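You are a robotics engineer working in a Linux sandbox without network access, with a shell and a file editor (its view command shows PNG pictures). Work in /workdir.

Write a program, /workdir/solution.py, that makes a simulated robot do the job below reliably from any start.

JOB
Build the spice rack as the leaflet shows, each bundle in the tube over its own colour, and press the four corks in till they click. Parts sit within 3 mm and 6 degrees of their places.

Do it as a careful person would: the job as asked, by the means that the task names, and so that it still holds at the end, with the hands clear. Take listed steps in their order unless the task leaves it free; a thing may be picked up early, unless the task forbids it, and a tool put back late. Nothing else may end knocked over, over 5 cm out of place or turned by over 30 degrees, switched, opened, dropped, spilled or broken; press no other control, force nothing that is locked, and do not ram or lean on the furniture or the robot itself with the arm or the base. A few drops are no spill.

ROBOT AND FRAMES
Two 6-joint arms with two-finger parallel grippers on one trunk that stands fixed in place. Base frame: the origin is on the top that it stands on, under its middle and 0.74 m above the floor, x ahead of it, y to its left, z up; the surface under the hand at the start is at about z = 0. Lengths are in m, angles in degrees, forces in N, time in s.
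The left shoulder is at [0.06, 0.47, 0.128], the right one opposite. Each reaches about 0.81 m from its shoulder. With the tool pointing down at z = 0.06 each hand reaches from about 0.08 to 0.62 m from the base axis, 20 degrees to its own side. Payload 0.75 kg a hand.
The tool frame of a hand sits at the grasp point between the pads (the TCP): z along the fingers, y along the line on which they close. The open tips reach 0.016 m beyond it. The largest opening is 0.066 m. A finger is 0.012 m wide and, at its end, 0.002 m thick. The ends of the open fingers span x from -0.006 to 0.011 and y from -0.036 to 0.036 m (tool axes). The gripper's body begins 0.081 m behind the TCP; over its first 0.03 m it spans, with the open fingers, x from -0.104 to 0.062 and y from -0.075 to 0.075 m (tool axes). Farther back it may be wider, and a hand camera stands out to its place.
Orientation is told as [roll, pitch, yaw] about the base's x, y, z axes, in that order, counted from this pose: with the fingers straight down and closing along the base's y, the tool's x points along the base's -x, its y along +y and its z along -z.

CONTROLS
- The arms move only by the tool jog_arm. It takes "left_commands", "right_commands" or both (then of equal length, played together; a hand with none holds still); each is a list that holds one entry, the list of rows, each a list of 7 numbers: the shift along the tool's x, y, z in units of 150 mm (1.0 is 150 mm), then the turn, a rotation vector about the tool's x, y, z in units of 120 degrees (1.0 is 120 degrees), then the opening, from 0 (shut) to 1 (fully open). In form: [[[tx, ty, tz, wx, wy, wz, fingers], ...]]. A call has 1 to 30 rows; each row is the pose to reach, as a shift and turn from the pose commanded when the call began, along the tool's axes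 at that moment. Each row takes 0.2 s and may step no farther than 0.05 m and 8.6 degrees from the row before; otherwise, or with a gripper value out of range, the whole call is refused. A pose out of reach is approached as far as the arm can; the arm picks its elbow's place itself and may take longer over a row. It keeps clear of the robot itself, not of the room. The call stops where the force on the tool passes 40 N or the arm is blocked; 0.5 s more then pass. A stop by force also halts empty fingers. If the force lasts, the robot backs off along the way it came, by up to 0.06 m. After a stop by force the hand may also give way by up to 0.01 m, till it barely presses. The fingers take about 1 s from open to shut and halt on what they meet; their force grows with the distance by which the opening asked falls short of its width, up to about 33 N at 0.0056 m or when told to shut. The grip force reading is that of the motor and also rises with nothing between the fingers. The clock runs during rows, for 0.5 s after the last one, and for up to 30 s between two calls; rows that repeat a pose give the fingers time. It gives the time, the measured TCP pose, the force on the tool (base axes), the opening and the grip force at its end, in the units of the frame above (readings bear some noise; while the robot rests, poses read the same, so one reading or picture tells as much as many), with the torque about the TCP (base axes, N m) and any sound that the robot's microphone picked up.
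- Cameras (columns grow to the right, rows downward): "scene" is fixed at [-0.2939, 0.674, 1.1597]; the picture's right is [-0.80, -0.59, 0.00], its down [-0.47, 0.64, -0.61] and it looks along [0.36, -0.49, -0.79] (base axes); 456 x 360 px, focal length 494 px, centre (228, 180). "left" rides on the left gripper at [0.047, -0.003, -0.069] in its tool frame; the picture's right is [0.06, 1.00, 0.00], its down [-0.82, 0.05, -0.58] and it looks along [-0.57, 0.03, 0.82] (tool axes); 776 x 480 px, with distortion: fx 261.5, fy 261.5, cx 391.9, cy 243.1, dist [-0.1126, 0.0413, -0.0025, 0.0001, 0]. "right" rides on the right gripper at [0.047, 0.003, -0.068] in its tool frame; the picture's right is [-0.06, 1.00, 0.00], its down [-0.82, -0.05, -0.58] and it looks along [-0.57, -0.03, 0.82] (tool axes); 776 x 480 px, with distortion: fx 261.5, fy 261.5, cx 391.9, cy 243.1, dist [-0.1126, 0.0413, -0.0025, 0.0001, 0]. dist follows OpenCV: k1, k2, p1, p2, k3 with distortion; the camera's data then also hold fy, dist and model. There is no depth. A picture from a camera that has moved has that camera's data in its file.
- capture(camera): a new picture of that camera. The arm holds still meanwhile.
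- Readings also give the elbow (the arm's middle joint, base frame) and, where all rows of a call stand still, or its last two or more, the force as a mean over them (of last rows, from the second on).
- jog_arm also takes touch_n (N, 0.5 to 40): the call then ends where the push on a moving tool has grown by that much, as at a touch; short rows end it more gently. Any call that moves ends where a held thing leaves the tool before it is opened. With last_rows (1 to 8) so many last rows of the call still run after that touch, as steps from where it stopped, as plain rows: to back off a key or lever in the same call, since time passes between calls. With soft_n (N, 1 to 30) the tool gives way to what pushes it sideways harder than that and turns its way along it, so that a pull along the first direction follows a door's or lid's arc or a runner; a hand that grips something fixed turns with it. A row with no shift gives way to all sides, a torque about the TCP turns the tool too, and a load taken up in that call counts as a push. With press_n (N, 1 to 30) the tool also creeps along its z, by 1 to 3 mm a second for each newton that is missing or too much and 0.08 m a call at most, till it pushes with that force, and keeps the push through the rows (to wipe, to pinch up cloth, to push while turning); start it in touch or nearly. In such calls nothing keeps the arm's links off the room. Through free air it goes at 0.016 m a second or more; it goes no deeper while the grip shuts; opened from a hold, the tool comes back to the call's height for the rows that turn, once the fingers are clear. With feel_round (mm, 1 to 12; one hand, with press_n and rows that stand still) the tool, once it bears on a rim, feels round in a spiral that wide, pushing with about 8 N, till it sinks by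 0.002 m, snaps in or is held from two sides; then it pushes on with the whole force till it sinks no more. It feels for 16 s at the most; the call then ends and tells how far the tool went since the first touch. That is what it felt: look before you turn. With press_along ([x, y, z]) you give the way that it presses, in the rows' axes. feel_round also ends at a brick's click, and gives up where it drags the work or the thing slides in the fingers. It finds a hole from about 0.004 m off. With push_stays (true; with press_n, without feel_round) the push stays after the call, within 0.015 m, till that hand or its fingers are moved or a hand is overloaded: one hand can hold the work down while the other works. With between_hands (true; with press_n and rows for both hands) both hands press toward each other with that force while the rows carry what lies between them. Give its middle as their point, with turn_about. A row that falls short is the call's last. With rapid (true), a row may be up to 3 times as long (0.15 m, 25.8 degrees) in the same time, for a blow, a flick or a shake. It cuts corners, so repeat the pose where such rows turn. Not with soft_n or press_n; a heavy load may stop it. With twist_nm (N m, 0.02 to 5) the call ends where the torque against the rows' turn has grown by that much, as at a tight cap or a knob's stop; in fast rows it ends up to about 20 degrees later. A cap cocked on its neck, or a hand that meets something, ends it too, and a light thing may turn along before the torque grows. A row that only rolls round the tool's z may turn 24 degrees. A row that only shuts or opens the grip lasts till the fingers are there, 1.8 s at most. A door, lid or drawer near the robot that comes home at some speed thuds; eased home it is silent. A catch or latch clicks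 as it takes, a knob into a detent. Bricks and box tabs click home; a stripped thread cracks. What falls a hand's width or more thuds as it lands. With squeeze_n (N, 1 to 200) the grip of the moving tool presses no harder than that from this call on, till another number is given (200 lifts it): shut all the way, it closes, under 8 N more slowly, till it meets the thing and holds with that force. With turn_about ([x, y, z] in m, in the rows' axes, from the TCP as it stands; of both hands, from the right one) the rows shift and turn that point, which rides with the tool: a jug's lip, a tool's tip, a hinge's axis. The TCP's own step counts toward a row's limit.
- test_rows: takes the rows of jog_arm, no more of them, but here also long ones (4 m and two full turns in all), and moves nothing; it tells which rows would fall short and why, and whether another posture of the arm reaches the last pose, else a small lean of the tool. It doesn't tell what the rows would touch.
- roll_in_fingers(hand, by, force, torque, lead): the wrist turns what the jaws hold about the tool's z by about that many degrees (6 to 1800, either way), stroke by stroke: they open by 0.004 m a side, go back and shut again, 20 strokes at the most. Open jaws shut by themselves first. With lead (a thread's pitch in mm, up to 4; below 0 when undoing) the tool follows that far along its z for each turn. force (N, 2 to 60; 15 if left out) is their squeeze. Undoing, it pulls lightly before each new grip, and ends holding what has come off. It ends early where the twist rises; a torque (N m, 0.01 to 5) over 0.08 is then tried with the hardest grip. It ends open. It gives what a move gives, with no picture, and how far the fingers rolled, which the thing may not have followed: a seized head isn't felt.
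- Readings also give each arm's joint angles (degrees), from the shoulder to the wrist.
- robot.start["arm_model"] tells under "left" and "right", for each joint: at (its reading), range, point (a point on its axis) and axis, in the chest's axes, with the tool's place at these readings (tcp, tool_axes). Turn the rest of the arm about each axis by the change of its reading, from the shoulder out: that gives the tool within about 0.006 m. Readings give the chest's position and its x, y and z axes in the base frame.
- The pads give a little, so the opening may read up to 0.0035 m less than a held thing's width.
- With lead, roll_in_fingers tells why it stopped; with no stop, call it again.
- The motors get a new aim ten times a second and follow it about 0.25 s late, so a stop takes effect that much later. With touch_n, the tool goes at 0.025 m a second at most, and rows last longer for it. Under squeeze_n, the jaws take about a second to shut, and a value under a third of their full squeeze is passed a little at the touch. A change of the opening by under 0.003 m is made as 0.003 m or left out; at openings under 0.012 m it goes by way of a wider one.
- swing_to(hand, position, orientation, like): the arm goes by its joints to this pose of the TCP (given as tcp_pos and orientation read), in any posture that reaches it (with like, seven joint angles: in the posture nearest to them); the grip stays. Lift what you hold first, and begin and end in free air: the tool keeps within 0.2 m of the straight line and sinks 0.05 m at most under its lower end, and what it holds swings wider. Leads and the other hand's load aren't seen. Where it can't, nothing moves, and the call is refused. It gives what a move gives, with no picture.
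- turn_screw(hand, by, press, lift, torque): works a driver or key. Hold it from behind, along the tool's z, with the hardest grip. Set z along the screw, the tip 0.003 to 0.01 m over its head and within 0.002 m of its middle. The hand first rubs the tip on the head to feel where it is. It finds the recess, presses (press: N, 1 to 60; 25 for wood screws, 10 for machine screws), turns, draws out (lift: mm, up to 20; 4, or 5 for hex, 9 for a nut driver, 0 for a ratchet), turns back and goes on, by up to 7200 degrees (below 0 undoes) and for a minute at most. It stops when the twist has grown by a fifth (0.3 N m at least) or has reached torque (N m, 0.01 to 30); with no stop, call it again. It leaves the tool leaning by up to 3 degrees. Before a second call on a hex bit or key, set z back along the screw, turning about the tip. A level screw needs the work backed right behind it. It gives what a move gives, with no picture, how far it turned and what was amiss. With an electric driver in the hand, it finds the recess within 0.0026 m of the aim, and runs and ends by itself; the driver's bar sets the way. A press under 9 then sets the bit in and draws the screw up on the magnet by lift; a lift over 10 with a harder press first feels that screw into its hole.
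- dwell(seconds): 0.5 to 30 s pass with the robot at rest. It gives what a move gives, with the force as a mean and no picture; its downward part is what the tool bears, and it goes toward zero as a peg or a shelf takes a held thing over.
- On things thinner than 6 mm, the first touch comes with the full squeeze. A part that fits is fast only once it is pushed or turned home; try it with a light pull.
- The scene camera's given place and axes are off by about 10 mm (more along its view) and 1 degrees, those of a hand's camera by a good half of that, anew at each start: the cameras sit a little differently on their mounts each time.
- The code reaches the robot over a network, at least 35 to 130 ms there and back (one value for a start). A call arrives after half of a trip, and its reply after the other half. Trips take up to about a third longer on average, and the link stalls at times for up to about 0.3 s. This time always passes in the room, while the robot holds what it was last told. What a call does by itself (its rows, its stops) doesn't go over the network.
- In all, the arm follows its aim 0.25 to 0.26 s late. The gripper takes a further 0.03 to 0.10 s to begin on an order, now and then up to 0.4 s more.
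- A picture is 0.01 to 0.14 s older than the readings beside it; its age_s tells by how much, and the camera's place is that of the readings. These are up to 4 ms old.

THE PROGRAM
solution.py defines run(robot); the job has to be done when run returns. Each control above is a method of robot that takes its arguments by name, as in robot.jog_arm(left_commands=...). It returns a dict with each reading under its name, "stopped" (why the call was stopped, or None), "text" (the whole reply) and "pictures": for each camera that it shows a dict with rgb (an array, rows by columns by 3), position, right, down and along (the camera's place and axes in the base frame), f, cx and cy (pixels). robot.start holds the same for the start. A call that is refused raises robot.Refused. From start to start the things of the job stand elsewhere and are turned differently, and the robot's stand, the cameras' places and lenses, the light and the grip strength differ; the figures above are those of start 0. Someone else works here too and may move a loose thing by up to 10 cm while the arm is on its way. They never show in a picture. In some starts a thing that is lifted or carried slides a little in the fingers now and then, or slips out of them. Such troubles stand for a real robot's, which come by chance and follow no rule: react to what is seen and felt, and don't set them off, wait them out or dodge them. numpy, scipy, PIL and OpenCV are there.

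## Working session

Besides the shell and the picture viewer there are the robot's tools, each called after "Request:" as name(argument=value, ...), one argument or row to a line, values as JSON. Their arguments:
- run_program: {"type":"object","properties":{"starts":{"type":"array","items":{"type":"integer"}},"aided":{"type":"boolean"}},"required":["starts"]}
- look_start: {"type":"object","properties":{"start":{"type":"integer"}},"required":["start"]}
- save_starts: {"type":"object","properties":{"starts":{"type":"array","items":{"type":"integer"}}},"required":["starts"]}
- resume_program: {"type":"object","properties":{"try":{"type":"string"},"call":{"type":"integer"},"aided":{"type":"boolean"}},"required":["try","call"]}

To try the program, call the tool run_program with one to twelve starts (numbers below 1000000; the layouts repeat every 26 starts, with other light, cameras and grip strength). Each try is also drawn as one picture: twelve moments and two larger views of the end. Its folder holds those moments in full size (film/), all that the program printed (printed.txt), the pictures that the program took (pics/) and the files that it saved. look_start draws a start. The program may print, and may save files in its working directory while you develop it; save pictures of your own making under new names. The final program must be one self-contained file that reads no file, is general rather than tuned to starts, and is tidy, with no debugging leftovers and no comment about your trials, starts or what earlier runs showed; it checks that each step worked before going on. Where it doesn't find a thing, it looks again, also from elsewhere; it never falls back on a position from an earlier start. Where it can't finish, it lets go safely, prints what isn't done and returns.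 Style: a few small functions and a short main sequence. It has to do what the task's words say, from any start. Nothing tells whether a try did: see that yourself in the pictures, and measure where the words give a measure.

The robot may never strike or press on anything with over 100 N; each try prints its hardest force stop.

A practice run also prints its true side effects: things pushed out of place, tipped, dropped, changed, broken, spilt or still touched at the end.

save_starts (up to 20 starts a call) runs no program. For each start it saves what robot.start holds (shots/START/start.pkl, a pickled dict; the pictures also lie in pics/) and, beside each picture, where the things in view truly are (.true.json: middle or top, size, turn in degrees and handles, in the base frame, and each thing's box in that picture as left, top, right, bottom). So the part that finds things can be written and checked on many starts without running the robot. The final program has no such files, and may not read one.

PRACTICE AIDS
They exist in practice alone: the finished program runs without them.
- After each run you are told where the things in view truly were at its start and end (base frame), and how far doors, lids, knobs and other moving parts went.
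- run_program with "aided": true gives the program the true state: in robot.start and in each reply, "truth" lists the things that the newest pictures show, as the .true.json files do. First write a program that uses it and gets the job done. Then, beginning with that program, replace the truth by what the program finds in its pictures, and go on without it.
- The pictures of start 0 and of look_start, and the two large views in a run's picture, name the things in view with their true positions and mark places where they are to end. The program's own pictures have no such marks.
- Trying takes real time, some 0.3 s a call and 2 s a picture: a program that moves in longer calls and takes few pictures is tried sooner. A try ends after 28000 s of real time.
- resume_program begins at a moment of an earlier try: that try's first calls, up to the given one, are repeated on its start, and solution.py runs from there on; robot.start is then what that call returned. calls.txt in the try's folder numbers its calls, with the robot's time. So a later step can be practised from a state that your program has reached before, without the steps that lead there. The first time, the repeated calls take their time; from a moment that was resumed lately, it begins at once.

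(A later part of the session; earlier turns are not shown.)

Request:
run_program(
  starts=[22,23,24,25,26,27,28,29,30,32,36,38],
)

```text
start 22: the program ran to its end; ended at 1428 s after 847 calls; force stops 0; side effects: none; picture: runs/047_start22/film.png
truly, at the start (base frame, m): basalt foot middle [0.311, -0.037, 0.017], turned -41.0 degrees; rack post middle [0.261, 0.303, 0.011], turned 0.0 degrees; rack post middle [0.232, -0.404, 0.011], turned 86.0 degrees; rack rail middle [0.204, 0.322, 0.008], turned -93.0 degrees; spice tube middle [0.265, -0.28, 0.013], turned 90.0 degrees; spice tube middle [0.265, -0.24, 0.013], turned 90.0 degrees; spice tube middle [0.251, -0.186, 0.013], turned 91.0 degrees; spice tube middle [0.448, -0.281, 0.013], turned 88.0 degrees; vanilla bundle middle [0.24, -0.353, 0.008], turned 80.0 degrees; cinnamon bundle middle [0.416, -0.192, 0.008], turned 86.0 degrees; lemongrass bundle middle [0.435, -0.23, 0.008], turned 90.0 degrees; vetiver bundle middle [0.411, -0.37, 0.008], turned 102.0 degrees; tube cork middle [0.261, -0.46, 0.013], turned 12.0 degrees; tube cork middle [0.588, -0.302, 0.013], turned -161.0 degrees; tube cork middle [0.334, 0.293, 0.013], turned -31.0 degrees; tube cork middle [0.311, 0.168, 0.013], turned 164.0 degrees
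truly, at the end (base frame, m): basalt foot middle [0.311, -0.037, 0.017], turned -41.0 degrees; rack post middle [0.228, 0.035, 0.063], turned -122.0 degrees; rack post middle [0.395, -0.109, 0.063], turned 128.0 degrees; rack rail middle [0.311, -0.037, 0.101], turned 139.0 degrees; spice tube middle [0.363, -0.082, 0.093], turned -131.0 degrees; spice tube middle [0.329, -0.052, 0.093], turned 155.0 degrees; spice tube middle [0.294, -0.022, 0.093], turned 141.0 degrees; spice tube middle [0.259, 0.008, 0.093], turned 117.0 degrees; vanilla bundle middle [0.257, 0.008, 0.085], turned -167.0 degrees; cinnamon bundle middle [0.294, -0.02, 0.085], turned 126.0 degrees; lemongrass bundle middle [0.329, -0.051, 0.085], turned 33.0 degrees; vetiver bundle middle [0.363, -0.079, 0.085], turned -35.0 degrees; tube cork middle [0.363, -0.082, 0.174], turned -3.0 degrees; tube cork middle [0.259, 0.008, 0.174], turned -176.0 degrees; tube cork middle [0.294, -0.022, 0.174], turned 68.0 degrees; tube cork middle [0.329, -0.052, 0.174], turned -88.0 degrees
Setback: the post is no longer where it lay.
The rack is built and all four corks have clicked.

start 23: the program ran to its end; ended at 1591 s after 891 calls; force stops 0; side effects: none; picture: runs/047_start23/film.png
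truly, at the start (base frame, m): basalt foot middle [0.249, 0.109, 0.017], turned 7.0 degrees; rack post middle [0.179, 0.362, 0.011], turned 6.0 degrees; rack post middle [0.25, -0.285, 0.011], turned 71.0 degrees; rack rail middle [0.188, 0.245, 0.008], turned 2.0 degrees; spice tube middle [0.219, -0.184, 0.013], turned 89.0 degrees; spice tube middle [0.215, -0.14, 0.013], turned 90.0 degrees; spice tube middle [0.185, -0.051, 0.013], turned 95.0 degrees; spice tube middle [0.408, -0.176, 0.013], turned 92.0 degrees; vanilla bundle middle [0.205, -0.23, 0.008], turned 90.0 degrees; cinnamon bundle middle [0.38, -0.054, 0.008], turned 105.0 degrees; lemongrass bundle middle [0.385, -0.13, 0.008], turned 90.0 degrees; vetiver bundle middle [0.387, -0.252, 0.008], turned 95.0 degrees; tube cork middle [0.369, -0.352, 0.013], turned -29.0 degrees; tube cork middle [0.525, -0.214, 0.013], turned 64.0 degrees; tube cork middle [0.23, 0.001, 0.013], turned 9.0 degrees; tube cork middle [0.264, 0.38, 0.013], turned -169.0 degrees
truly, at the end (base frame, m): basalt foot middle [0.249, 0.109, 0.017], turned 7.0 degrees; rack post middle [0.358, 0.124, 0.063], turned 41.0 degrees; rack post middle [0.14, 0.095, 0.063], turned 103.0 degrees; rack rail middle [0.249, 0.109, 0.101], turned 8.0 degrees; spice tube middle [0.226, 0.107, 0.093], turned -160.0 degrees; spice tube middle [0.272, 0.112, 0.093], turned -169.0 degrees; spice tube middle [0.318, 0.118, 0.093], turned 21.0 degrees; spice tube middle [0.181, 0.1, 0.093], turned -168.0 degrees; vanilla bundle middle [0.18, 0.102, 0.085], turned -136.0 degrees; cinnamon bundle middle [0.227, 0.108, 0.085], turned 6.0 degrees; lemongrass bundle middle [0.271, 0.111, 0.085], turned -11.0 degrees; vetiver bundle middle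 [0.318, 0.117, 0.085], turned -165.0 degrees; tube cork middle [0.226, 0.107, 0.174], turned -175.0 degrees; tube cork middle [0.272, 0.112, 0.174], turned 52.0 degrees; tube cork middle [0.181, 0.1, 0.174], turned -18.0 degrees; tube cork middle [0.318, 0.118, 0.174], turned -52.0 degrees
Setback: the tube is no longer where it lay.
The rack is built and all four corks have clicked.

start 24: the program ran to its end; ended at 1773 s after 1082 calls; force stops 0; side effects: none; picture: runs/047_start24/film.png
truly, at the start (base frame, m): basalt foot middle [0.356, 0.048, 0.017], turned -95.0 degrees; rack post middle [0.209, 0.254, 0.011], turned -11.0 degrees; rack post middle [0.3, -0.332, 0.011], turned -92.0 degrees; rack rail middle [0.346, 0.34, 0.008], turned -90.0 degrees; spice tube middle [0.265, -0.23, 0.013], turned 90.0 degrees; spice tube middle [0.265, -0.19, 0.013], turned 90.0 degrees; spice tube middle [0.195, -0.059, 0.013], turned 86.0 degrees; spice tube middle [0.449, -0.233, 0.013], turned 94.0 degrees; vanilla bundle middle [0.245, -0.269, 0.008], turned 90.0 degrees; cinnamon bundle middle [0.423, -0.129, 0.008], turned 81.0 degrees; lemongrass bundle middle [0.435, -0.178, 0.008], turned 88.0 degrees; vetiver bundle middle [0.418, -0.284, 0.008], turned 83.0 degrees; tube cork middle [0.296, -0.399, 0.013], turned 88.0 degrees; tube cork middle [0.564, -0.297, 0.013], turned 13.0 degrees; tube cork middle [0.428, 0.23, 0.013], turned -163.0 degrees; tube cork middle [0.271, 0.185, 0.013], turned -171.0 degrees
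truly, at the end (base frame, m): basalt foot middle [0.356, 0.048, 0.017], turned -95.0 degrees; rack post middle [0.365, 0.157, 0.063], turned 39.0 degrees; rack post middle [0.347, -0.062, 0.063], turned 64.0 degrees; rack rail middle [0.356, 0.047, 0.101], turned -95.0 degrees; spice tube middle [0.354, 0.025, 0.093], turned -137.0 degrees; spice tube middle [0.358, 0.07, 0.093], turned 110.0 degrees; spice tube middle [0.362, 0.117, 0.093], turned 78.0 degrees; spice tube middle [0.35, -0.021, 0.093], turned -172.0 degrees; vanilla bundle middle [0.362, 0.118, 0.085], turned 122.0 degrees; cinnamon bundle middle [0.357, 0.072, 0.085], turned 102.0 degrees; lemongrass bundle middle [0.356, 0.024, 0.085], turned -15.0 degrees; vetiver bundle middle [0.349, -0.022, 0.085], turned -142.0 degrees; tube cork middle [0.354, 0.025, 0.174], turned -50.0 degrees; tube cork middle [0.35, -0.021, 0.174], turned 39.0 degrees; tube cork middle [0.358, 0.07, 0.174], turned -109.0 degrees; tube cork middle [0.362, 0.117, 0.174], turned -25.0 degrees
Setback: the tube is no longer where it stood.
The tube is not on the table, so it is taken to be in its seat.
Setback: the tube is no longer where it stood.
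The tube is not on the table, so it is taken to be in its seat.
Setback: the cork is no longer where it lay.
The rack is built and all four corks have clicked.

start 25: the program ran to its end; ended at 1761 s after 1014 calls; force stops 0; side effects: none; picture: runs/047_start25/film.png
truly, at the start (base frame, m): basalt foot middle [0.346, 0.041, 0.017], turned -102.0 degrees; rack post middle [0.401, 0.247, 0.011], turned 11.0 degrees; rack post middle [0.25, -0.352, 0.011], turned -109.0 degrees; rack rail middle [0.196, 0.395, 0.008], turned -92.0 degrees; spice tube middle [0.269, -0.237, 0.013], turned 91.0 degrees; spice tube middle [0.265, -0.19, 0.013], turned 90.0 degrees; spice tube middle [0.265, -0.15, 0.013], turned 90.0 degrees; spice tube middle [0.466, -0.231, 0.013], turned 87.0 degrees; vanilla bundle middle [0.234, -0.299, 0.008], turned 89.0 degrees; cinnamon bundle middle [0.431, -0.13, 0.008], turned 85.0 degrees; lemongrass bundle middle [0.434, -0.174, 0.008], turned 88.0 degrees; vetiver bundle middle [0.443, -0.309, 0.008], turned 108.0 degrees; tube cork middle [0.35, -0.405, 0.013], turned 55.0 degrees; tube cork middle [0.574, -0.314, 0.013], turned 136.0 degrees; tube cork middle [0.472, 0.087, 0.013], turned 152.0 degrees; tube cork middle [0.29, 0.322, 0.013], turned 148.0 degrees
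truly, at the end (base frame, m): basalt foot middle [0.346, 0.041, 0.017], turned -102.0 degrees; rack post middle [0.369, 0.149, 0.063], turned 42.0 degrees; rack post middle [0.324, -0.067, 0.063], turned 137.0 degrees; rack rail middle [0.346, 0.041, 0.101], turned -102.0 degrees; spice tube middle [0.36, 0.109, 0.093], turned 125.0 degrees; spice tube middle [0.351, 0.063, 0.093], turned 134.0 degrees; spice tube middle [0.342, 0.018, 0.093], turned -133.0 degrees; spice tube middle [0.333, -0.027, 0.093], turned -141.0 degrees; vanilla bundle middle [0.36, 0.11, 0.085], turned 125.0 degrees; cinnamon bundle middle [0.35, 0.062, 0.085], turned 101.0 degrees; lemongrass bundle middle [0.342, 0.017, 0.085], turned -139.0 degrees; vetiver bundle middle [0.333, -0.028, 0.085], turned -124.0 degrees; tube cork middle [0.342, 0.018, 0.174], turned -109.0 degrees; tube cork middle [0.333, -0.027, 0.174], turned -179.0 degrees; tube cork middle [0.351, 0.063, 0.174], turned -33.0 degrees; tube cork middle [0.36, 0.109, 0.174], turned 114.0 degrees
Setback: the vetiver bundle is not in the fingers.
Setback: no cork can be taken.
The rack is built and all four corks have clicked.

start 26: the program ran to its end; ended at 1693 s after 1006 calls; force stops 0; side effects: none; picture: runs/047_start26/film.png
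truly, at the start (base frame, m): basalt foot middle [0.407, 0.076, 0.017], turned 79.0 degrees; rack post middle [0.327, 0.371, 0.011], turned -18.0 degrees; rack post middle [0.325, -0.321, 0.011], turned -96.0 degrees; rack rail middle [0.2, 0.365, 0.008], turned -92.0 degrees; spice tube middle [0.266, -0.236, 0.013], turned 94.0 degrees; spice tube middle [0.265, -0.19, 0.013], turned 90.0 degrees; spice tube middle [0.261, -0.14, 0.013], turned 91.0 degrees; spice tube middle [0.447, -0.226, 0.013], turned 91.0 degrees; vanilla bundle middle [0.255, -0.28, 0.008], turned 90.0 degrees; cinnamon bundle middle [0.432, -0.095, 0.008], turned 100.0 degrees; lemongrass bundle middle [0.431, -0.179, 0.008], turned 95.0 degrees; vetiver bundle middle [0.415, -0.28, 0.008], turned 90.0 degrees; tube cork middle [0.288, -0.423, 0.013], turned 30.0 degrees; tube cork middle [0.573, -0.315, 0.013], turned 51.0 degrees; tube cork middle [0.299, 0.254, 0.013], turned -159.0 degrees; tube cork middle [0.281, -0.047, 0.013], turned -81.0 degrees
truly, at the end (base frame, m): basalt foot middle [0.407, 0.076, 0.017], turned 79.0 degrees; rack post middle [0.427, 0.184, 0.063], turned 35.0 degrees; rack post middle [0.387, -0.032, 0.063], turned 135.0 degrees; rack rail middle [0.407, 0.076, 0.101], turned 80.0 degrees; spice tube middle [0.403, 0.053, 0.093], turned 90.0 degrees; spice tube middle [0.411, 0.098, 0.093], turned 171.0 degrees; spice tube middle [0.395, 0.008, 0.093], turned 172.0 degrees; spice tube middle [0.42, 0.144, 0.093], turned 129.0 degrees; vanilla bundle middle [0.392, 0.009, 0.085], turned 171.0 degrees; cinnamon bundle middle [0.404, 0.053, 0.085], turned -15.0 degrees; lemongrass bundle middle [0.413, 0.097, 0.085], turned -40.0 degrees; vetiver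 bundle middle [0.418, 0.143, 0.085], turned 4.0 degrees; tube cork middle [0.403, 0.053, 0.174], turned -14.0 degrees; tube cork middle [0.395, 0.008, 0.174], turned 80.0 degrees; tube cork middle [0.42, 0.144, 0.174], turned 50.0 degrees; tube cork middle [0.411, 0.098, 0.174], turned -122.0 degrees
Setback: the cinnamon bundle could not be gripped.
Setback: the cork cannot be made out in the fingers.
The rack is built and all four corks have clicked.

start 27: the program ran to its end; ended at 1656 s after 928 calls; force stops 0; side effects: none; picture: runs/047_start27/film.png
truly, at the start (base frame, m): basalt foot middle [0.295, -0.025, 0.017], turned 73.0 degrees; rack post middle [0.248, 0.225, 0.011], turned 6.0 degrees; rack post middle [0.184, -0.369, 0.011], turned -99.0 degrees; rack rail middle [0.144, 0.151, 0.008], turned -81.0 degrees; spice tube middle [0.207, -0.291, 0.013], turned 88.0 degrees; spice tube middle [0.215, -0.24, 0.013], turned 90.0 degrees; spice tube middle [0.215, -0.2, 0.013], turned 90.0 degrees; spice tube middle [0.41, -0.282, 0.013], turned 87.0 degrees; vanilla bundle middle [0.205, -0.33, 0.008], turned 90.0 degrees; cinnamon bundle middle [0.383, -0.189, 0.008], turned 90.0 degrees; lemongrass bundle middle [0.385, -0.23, 0.008], turned 90.0 degrees; vetiver bundle middle [0.414, -0.355, 0.008], turned 61.0 degrees; tube cork middle [0.169, -0.129, 0.013], turned 134.0 degrees; tube cork middle [0.528, -0.322, 0.013], turned 121.0 degrees; tube cork middle [0.188, 0.324, 0.013], turned -144.0 degrees; tube cork middle [0.353, 0.173, 0.013], turned 1.0 degrees
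truly, at the end (base frame, m): basalt foot middle [0.295, -0.025, 0.017], turned 73.0 degrees; rack post middle [0.327, 0.08, 0.063], turned 39.0 degrees; rack post middle [0.262, -0.131, 0.063], turned 169.0 degrees; rack rail middle [0.294, -0.025, 0.101], turned 73.0 degrees; spice tube middle [0.315, 0.04, 0.093], turned -138.0 degrees; spice tube middle [0.288, -0.047, 0.093], turned -151.0 degrees; spice tube middle [0.274, -0.091, 0.093], turned -120.0 degrees; spice tube middle [0.302, -0.003, 0.093], turned 59.0 degrees; vanilla bundle middle [0.275, -0.092, 0.085], turned -132.0 degrees; cinnamon bundle middle [0.289, -0.048, 0.085], turned -144.0 degrees; lemongrass bundle middle [0.301, -0.002, 0.085], turned -137.0 degrees; vetiver bundle middle [0.317, 0.042, 0.085], turned -132.0 degrees; tube cork middle [0.288, -0.047, 0.174], turned 176.0 degrees; tube cork middle [0.274, -0.091, 0.174], turned -155.0 degrees; tube cork middle [0.302, -0.003, 0.174], turned 40.0 degrees; tube cork middle [0.315, 0.04, 0.174], turned -40.0 degrees
The rack is built and all four corks have clicked.

start 28: the program ran to its end; ended at 1539 s after 886 calls; force stops 1, the hardest at 40 N; side effects: none; picture: runs/047_start28/film.png
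truly, at the start (base frame, m): basalt foot middle [0.346, 0.011, 0.017], turned -171.0 degrees; rack post middle [0.292, 0.361, 0.011], turned -1.0 degrees; rack post middle [0.22, -0.279, 0.011], turned 88.0 degrees; rack rail middle [0.196, 0.401, 0.008], turned -89.0 degrees; spice tube middle [0.241, -0.186, 0.013], turned 93.0 degrees; spice tube middle [0.265, -0.14, 0.013], turned 90.0 degrees; spice tube middle [0.253, -0.093, 0.013], turned 89.0 degrees; spice tube middle [0.441, -0.171, 0.013], turned 89.0 degrees; vanilla bundle middle [0.256, -0.234, 0.008], turned 88.0 degrees; cinnamon bundle middle [0.426, -0.089, 0.008], turned 89.0 degrees; lemongrass bundle middle [0.435, -0.13, 0.008], turned 90.0 degrees; vetiver bundle middle [0.421, -0.219, 0.008], turned 89.0 degrees; tube cork middle [0.301, -0.429, 0.013], turned -52.0 degrees; tube cork middle [0.556, -0.215, 0.013], turned -65.0 degrees; tube cork middle [0.214, 0.185, 0.013], turned -19.0 degrees; tube cork middle [0.402, 0.422, 0.013], turned 101.0 degrees
truly, at the end (base frame, m): basalt foot middle [0.346, 0.011, 0.017], turned -171.0 degrees; rack post middle [0.238, -0.007, 0.063], turned 20.0 degrees; rack post middle [0.455, 0.028, 0.063], turned 66.0 degrees; rack rail middle [0.347, 0.01, 0.101], turned 9.0 degrees; spice tube middle [0.415, 0.021, 0.093], turned 169.0 degrees; spice tube middle [0.369, 0.014, 0.093], turned 177.0 degrees; spice tube middle [0.278, -0.001, 0.093], turned 56.0 degrees; spice tube middle [0.324, 0.007, 0.093], turned -177.0 degrees; vanilla bundle middle [0.417, 0.021, 0.085], turned -2.0 degrees; cinnamon bundle middle [0.368, 0.012, 0.085], turned 175.0 degrees; lemongrass bundle middle [0.326, 0.008, 0.085], turned 24.0 degrees; vetiver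 bundle middle [0.277, -0.003, 0.085], turned -136.0 degrees; tube cork middle [0.415, 0.021, 0.174], turned -175.0 degrees; tube cork middle [0.324, 0.007, 0.174], turned -85.0 degrees; tube cork middle [0.369, 0.014, 0.174], turned -149.0 degrees; tube cork middle [0.278, -0.001, 0.174], turned -148.0 degrees
The rack is built and all four corks have clicked.

start 29: the program ran to its end; ended at 1480 s after 835 calls; force stops 0; side effects: none; picture: runs/047_start29/film.png
truly, at the start (base frame, m): basalt foot middle [0.31, 0.018, 0.017], turned -108.0 degrees; rack post middle [0.298, 0.305, 0.011], turned 0.0 degrees; rack post middle [0.275, -0.362, 0.011], turned -91.0 degrees; rack rail middle [0.208, 0.329, 0.008], turned -93.0 degrees; spice tube middle [0.265, -0.28, 0.013], turned 90.0 degrees; spice tube middle [0.265, -0.24, 0.013], turned 90.0 degrees; spice tube middle [0.201, -0.174, 0.013], turned 83.0 degrees; spice tube middle [0.469, -0.279, 0.013], turned 98.0 degrees; vanilla bundle middle [0.25, -0.325, 0.008], turned 88.0 degrees; cinnamon bundle middle [0.421, -0.173, 0.008], turned 102.0 degrees; lemongrass bundle middle [0.435, -0.23, 0.008], turned 90.0 degrees; vetiver bundle middle [0.418, -0.334, 0.008], turned 84.0 degrees; tube cork middle [0.396, -0.433, 0.013], turned 91.0 degrees; tube cork middle [0.543, -0.347, 0.013], turned 114.0 degrees; tube cork middle [0.381, 0.214, 0.013], turned 44.0 degrees; tube cork middle [0.448, -0.078, 0.013], turned 174.0 degrees
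truly, at the end (base frame, m): basalt foot middle [0.31, 0.018, 0.017], turned -108.0 degrees; rack post middle [0.344, 0.123, 0.063], turned 40.0 degrees; rack post middle [0.276, -0.087, 0.063], turned 173.0 degrees; rack rail middle [0.31, 0.018, 0.101], turned 72.0 degrees; spice tube middle [0.318, 0.04, 0.093], turned -146.0 degrees; spice tube middle [0.331, 0.083, 0.093], turned -152.0 degrees; spice tube middle [0.303, -0.004, 0.093], turned -166.0 degrees; spice tube middle [0.288, -0.047, 0.093], turned -157.0 degrees; vanilla bundle middle [0.333, 0.085, 0.085], turned -168.0 degrees; cinnamon bundle middle [0.317, 0.042, 0.085], turned -180.0 degrees; lemongrass bundle middle [0.304, -0.003, 0.085], turned 44.0 degrees; vetiver bundle middle [0.289, -0.048, 0.085], turned -139.0 degrees; tube cork middle [0.318, 0.04, 0.174], turned -2.0 degrees; tube cork middle [0.288, -0.047, 0.174], turned -176.0 degrees; tube cork middle [0.331, 0.083, 0.174], turned 87.0 degrees; tube cork middle [0.303, -0.004, 0.174], turned 165.0 degrees
The rack is built and all four corks have clicked.

start 30: the program ran to its end; ended at 1852 s after 1087 calls; force stops 1, the hardest at 40 N; side effects: none; picture: runs/047_start30/film.png
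truly, at the start (base frame, m): basalt foot middle [0.351, -0.033, 0.017], turned -159.0 degrees; rack post middle [0.265, 0.253, 0.011], turned -29.0 degrees; rack post middle [0.229, -0.43, 0.011], turned 86.0 degrees; rack rail middle [0.317, 0.122, 0.008], turned -176.0 degrees; spice tube middle [0.259, -0.335, 0.013], turned 88.0 degrees; spice tube middle [0.265, -0.29, 0.013], turned 90.0 degrees; spice tube middle [0.353, -0.191, 0.013], turned 91.0 degrees; spice tube middle [0.445, -0.33, 0.013], turned 90.0 degrees; vanilla bundle middle [0.221, -0.383, 0.008], turned 89.0 degrees; cinnamon bundle middle [0.435, -0.24, 0.008], turned 90.0 degrees; lemongrass bundle middle [0.429, -0.274, 0.008], turned 90.0 degrees; vetiver bundle middle [0.451, -0.39, 0.008], turned 101.0 degrees; tube cork middle [0.38, -0.508, 0.013], turned -136.0 degrees; tube cork middle [0.589, -0.42, 0.013], turned 157.0 degrees; tube cork middle [0.221, -0.222, 0.013], turned 75.0 degrees; tube cork middle [0.297, 0.369, 0.013], turned 149.0 degrees
truly, at the end (base frame, m): basalt foot middle [0.351, -0.033, 0.017], turned -159.0 degrees; rack post middle [0.453, 0.007, 0.063], turned 1.0 degrees; rack post middle [0.248, -0.073, 0.063], turned 54.0 degrees; rack rail middle [0.351, -0.033, 0.101], turned -159.0 degrees; spice tube middle [0.329, -0.041, 0.093], turned -169.0 degrees; spice tube middle [0.372, -0.024, 0.093], turned 174.0 degrees; spice tube middle [0.415, -0.007, 0.093], turned -155.0 degrees; spice tube middle [0.287, -0.057, 0.093], turned 165.0 degrees; vanilla bundle middle [0.416, -0.005, 0.085], turned 174.0 degrees; cinnamon bundle middle [0.371, -0.022, 0.085], turned 11.0 degrees; lemongrass bundle middle [0.328, -0.041, 0.085], turned -133.0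 degrees; vetiver bundle middle [0.288, -0.056, 0.085], turned 174.0 degrees; tube cork middle [0.287, -0.057, 0.174], turned -28.0 degrees; tube cork middle [0.329, -0.041, 0.174], turned -134.0 degrees; tube cork middle [0.372, -0.024, 0.174], turned -59.0 degrees; tube cork middle [0.415, -0.007, 0.174], turned -3.0 degrees
Setback: the vanilla bundle is not in the fingers.
Setback: the cinnamon bundle could not be gripped.
Setback: the cork is no longer where it lay.
The rack is built and all four corks have clicked.

start 32: the program ran to its end; ended at 1682 s after 1001 calls; force stops 2, the hardest at 40 N; side effects: none; picture: runs/047_start32/film.png
truly, at the start (base frame, m): basalt foot middle [0.329, -0.042, 0.017], turned -176.0 degrees; rack post middle [0.377, 0.283, 0.011], turned 0.0 degrees; rack post middle [0.213, -0.441, 0.011], turned -98.0 degrees; rack rail middle [0.195, 0.218, 0.008], turned -83.0 degrees; spice tube middle [0.265, -0.33, 0.013], turned 90.0 degrees; spice tube middle [0.302, -0.173, 0.013], turned 108.0 degrees; spice tube middle [0.221, -0.277, 0.013], turned 91.0 degrees; spice tube middle [0.458, -0.323, 0.013], turned 92.0 degrees; vanilla bundle middle [0.259, -0.37, 0.008], turned 89.0 degrees; cinnamon bundle middle [0.428, -0.246, 0.008], turned 92.0 degrees; lemongrass bundle middle [0.431, -0.282, 0.008], turned 89.0 degrees; vetiver bundle middle [0.446, -0.375, 0.008], turned 88.0 degrees; tube cork middle [0.389, -0.451, 0.013], turned 175.0 degrees; tube cork middle [0.559, -0.418, 0.013], turned 76.0 degrees; tube cork middle [0.275, 0.271, 0.013], turned 101.0 degrees; tube cork middle [0.345, 0.088, 0.013], turned 12.0 degrees
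truly, at the end (base frame, m): basalt foot middle [0.329, -0.042, 0.017], turned -176.0 degrees; rack post middle [0.439, -0.035, 0.063], turned 14.0 degrees; rack post middle [0.22, -0.05, 0.063], turned 49.0 degrees; rack rail middle [0.329, -0.042, 0.101], turned -176.0 degrees; spice tube middle [0.261, -0.047, 0.093], turned 168.0 degrees; spice tube middle [0.353, -0.04, 0.093], turned -179.0 degrees; spice tube middle [0.399, -0.037, 0.093], turned -178.0 degrees; spice tube middle [0.306, -0.044, 0.093], turned 151.0 degrees; vanilla bundle middle [0.397, -0.038, 0.085], turned -7.0 degrees; cinnamon bundle middle [0.351, -0.041, 0.085], turned 52.0 degrees; lemongrass bundle middle [0.306, -0.045, 0.085], turned 4.0 degrees; vetiver bundle middle [0.262, -0.048, 0.085], turned -69.0 degrees; tube cork middle [0.261, -0.047, 0.174], turned -1.0 degrees; tube cork middle [0.353, -0.04, 0.174], turned 153.0 degrees; tube cork middle [0.306, -0.044, 0.174], turned -178.0 degrees; tube cork middle [0.399, -0.037, 0.174], turned 70.0 degrees
Setback: no tube can be taken.
Setback: the vanilla bundle could not be gripped.
Setback: the left arm was stopped on its way.
The rack is built and all four corks have clicked.

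start 36: the program ran to its end; ended at 1529 s after 894 calls; force stops 0; side effects: none; picture: runs/047_start36/film.png
truly, at the start (base frame, m): basalt foot middle [0.391, -0.059, 0.017], turned -117.0 degrees; rack post middle [0.299, 0.19, 0.011], turned 2.0 degrees; rack post middle [0.274, -0.452, 0.011], turned 122.0 degrees; rack rail middle [0.203, 0.264, 0.008], turned -93.0 degrees; spice tube middle [0.261, -0.338, 0.013], turned 87.0 degrees; spice tube middle [0.265, -0.29, 0.013], turned 90.0 degrees; spice tube middle [0.196, -0.187, 0.013], turned 100.0 degrees; spice tube middle [0.448, -0.329, 0.013], turned 92.0 degrees; vanilla bundle middle [0.24, -0.387, 0.008], turned 93.0 degrees; cinnamon bundle middle [0.424, -0.232, 0.008], turned 79.0 degrees; lemongrass bundle middle [0.429, -0.282, 0.008], turned 90.0 degrees; vetiver bundle middle [0.412, -0.43, 0.008], turned 112.0 degrees; tube cork middle [0.254, -0.117, 0.013], turned -8.0 degrees; tube cork middle [0.544, -0.412, 0.013], turned -20.0 degrees; tube cork middle [0.369, 0.357, 0.013], turned -158.0 degrees; tube cork middle [0.405, 0.133, 0.013], turned 160.0 degrees
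truly, at the end (base frame, m): basalt foot middle [0.391, -0.059, 0.017], turned -117.0 degrees; rack post middle [0.442, 0.039, 0.063], turned -5.0 degrees; rack post middle [0.34, -0.157, 0.063], turned 52.0 degrees; rack rail middle [0.391, -0.059, 0.101], turned -117.0 degrees; spice tube middle [0.402, -0.038, 0.093], turned -156.0 degrees; spice tube middle [0.423, 0.002, 0.093], turned -159.0 degrees; spice tube middle [0.359, -0.12, 0.093], turned 64.0 degrees; spice tube middle [0.38, -0.079, 0.093], turned -146.0 degrees; vanilla bundle middle [0.422, 0.001, 0.085], turned -175.0 degrees; cinnamon bundle middle [0.403, -0.036, 0.085], turned 78.0 degrees; lemongrass bundle middle [0.381, -0.077, 0.085], turned -89.0 degrees; vetiver bundle middle [0.36, -0.12, 0.085], turned -146.0 degrees; tube cork middle [0.38, -0.079, 0.174], turned 67.0 degrees; tube cork middle [0.36, -0.12, 0.174], turned 58.0 degrees; tube cork middle [0.423, 0.002, 0.174], turned -9.0 degrees; tube cork middle [0.401, -0.038, 0.174], turned -128.0 degrees
Setback: the cork cannot be made out in the fingers.
The rack is built and all four corks have clicked.

start 38: the program ran to its end; ended at 1874 s after 1129 calls; force stops 1, the hardest at 40 N; side effects: none; picture: runs/047_start38/film.png
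truly, at the start (base frame, m): basalt foot middle [0.361, 0.026, 0.017], turned -93.0 degrees; rack post middle [0.274, 0.238, 0.011], turned 5.0 degrees; rack post middle [0.246, -0.344, 0.011], turned -177.0 degrees; rack rail middle [0.192, 0.389, 0.008], turned -87.0 degrees; spice tube middle [0.265, -0.23, 0.013], turned 90.0 degrees; spice tube middle [0.196, -0.095, 0.013], turned 81.0 degrees; spice tube middle [0.257, -0.17, 0.013], turned 91.0 degrees; spice tube middle [0.456, -0.229, 0.013], turned 91.0 degrees; vanilla bundle middle [0.219, -0.268, 0.008], turned 88.0 degrees; cinnamon bundle middle [0.435, -0.14, 0.008], turned 90.0 degrees; lemongrass bundle middle [0.427, -0.18, 0.008], turned 96.0 degrees; vetiver bundle middle [0.422, -0.284, 0.008], turned 99.0 degrees; tube cork middle [0.326, -0.395, 0.013], turned 84.0 degrees; tube cork middle [0.536, -0.278, 0.013], turned 70.0 degrees; tube cork middle [0.346, 0.287, 0.013], turned -136.0 degrees; tube cork middle [0.266, 0.1, 0.013], turned 180.0 degrees
truly, at the end (base frame, m): basalt foot middle [0.361, 0.026, 0.017], turned -93.0 degrees; rack post middle [0.366, 0.136, 0.063], turned 31.0 degrees; rack post middle [0.356, -0.084, 0.063], turned 133.0 degrees; rack rail middle [0.361, 0.026, 0.101], turned 87.0 degrees; spice tube middle [0.365, 0.095, 0.093], turned 127.0 degrees; spice tube middle [0.363, 0.049, 0.093], turned 94.0 degrees; spice tube middle [0.36, 0.003, 0.093], turned -147.0 degrees; spice tube middle [0.358, -0.043, 0.093], turned -174.0 degrees; vanilla bundle middle [0.364, 0.096, 0.085], turned 124.0 degrees; cinnamon bundle middle [0.365, 0.05, 0.085], turned 151.0 degrees; lemongrass bundle middle [0.359, 0.002, 0.085], turned -144.0 degrees; vetiver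 bundle middle [0.36, -0.044, 0.085], turned 80.0 degrees; tube cork middle [0.363, 0.049, 0.174], turned -38.0 degrees; tube cork middle [0.358, -0.043, 0.174], turned 6.0 degrees; tube cork middle [0.365, 0.095, 0.174], turned 167.0 degrees; tube cork middle [0.36, 0.003, 0.174], turned -139.0 degrees
Setback: the tube is not in the fingers.
Setback: the vetiver bundle is not in the fingers.
Setback: no cork can be taken.
Setback: the cork is no longer where it lay.
The rack is built and all four corks have clicked.
```

```bash
cd /workdir; ls; wc -l src/*.py; diff -rq src tmp/src_047; ls tries 2>/dev/null | tail -5
```

```text
build.py
dbg
dev
lg.sh
lw.sh
pics
res.py
runs
shots
solution.py
src
start0
tmp
  143 src/a_geom.py
  114 src/b_shapes.py
  228 src/c_vision.py
  231 src/d_arm.py
  102 src/e_world.py
  193 src/f_survey.py
  164 src/g_plan.py
  360 src/h_work.py
   84 src/i_job.py
 1619 total
```

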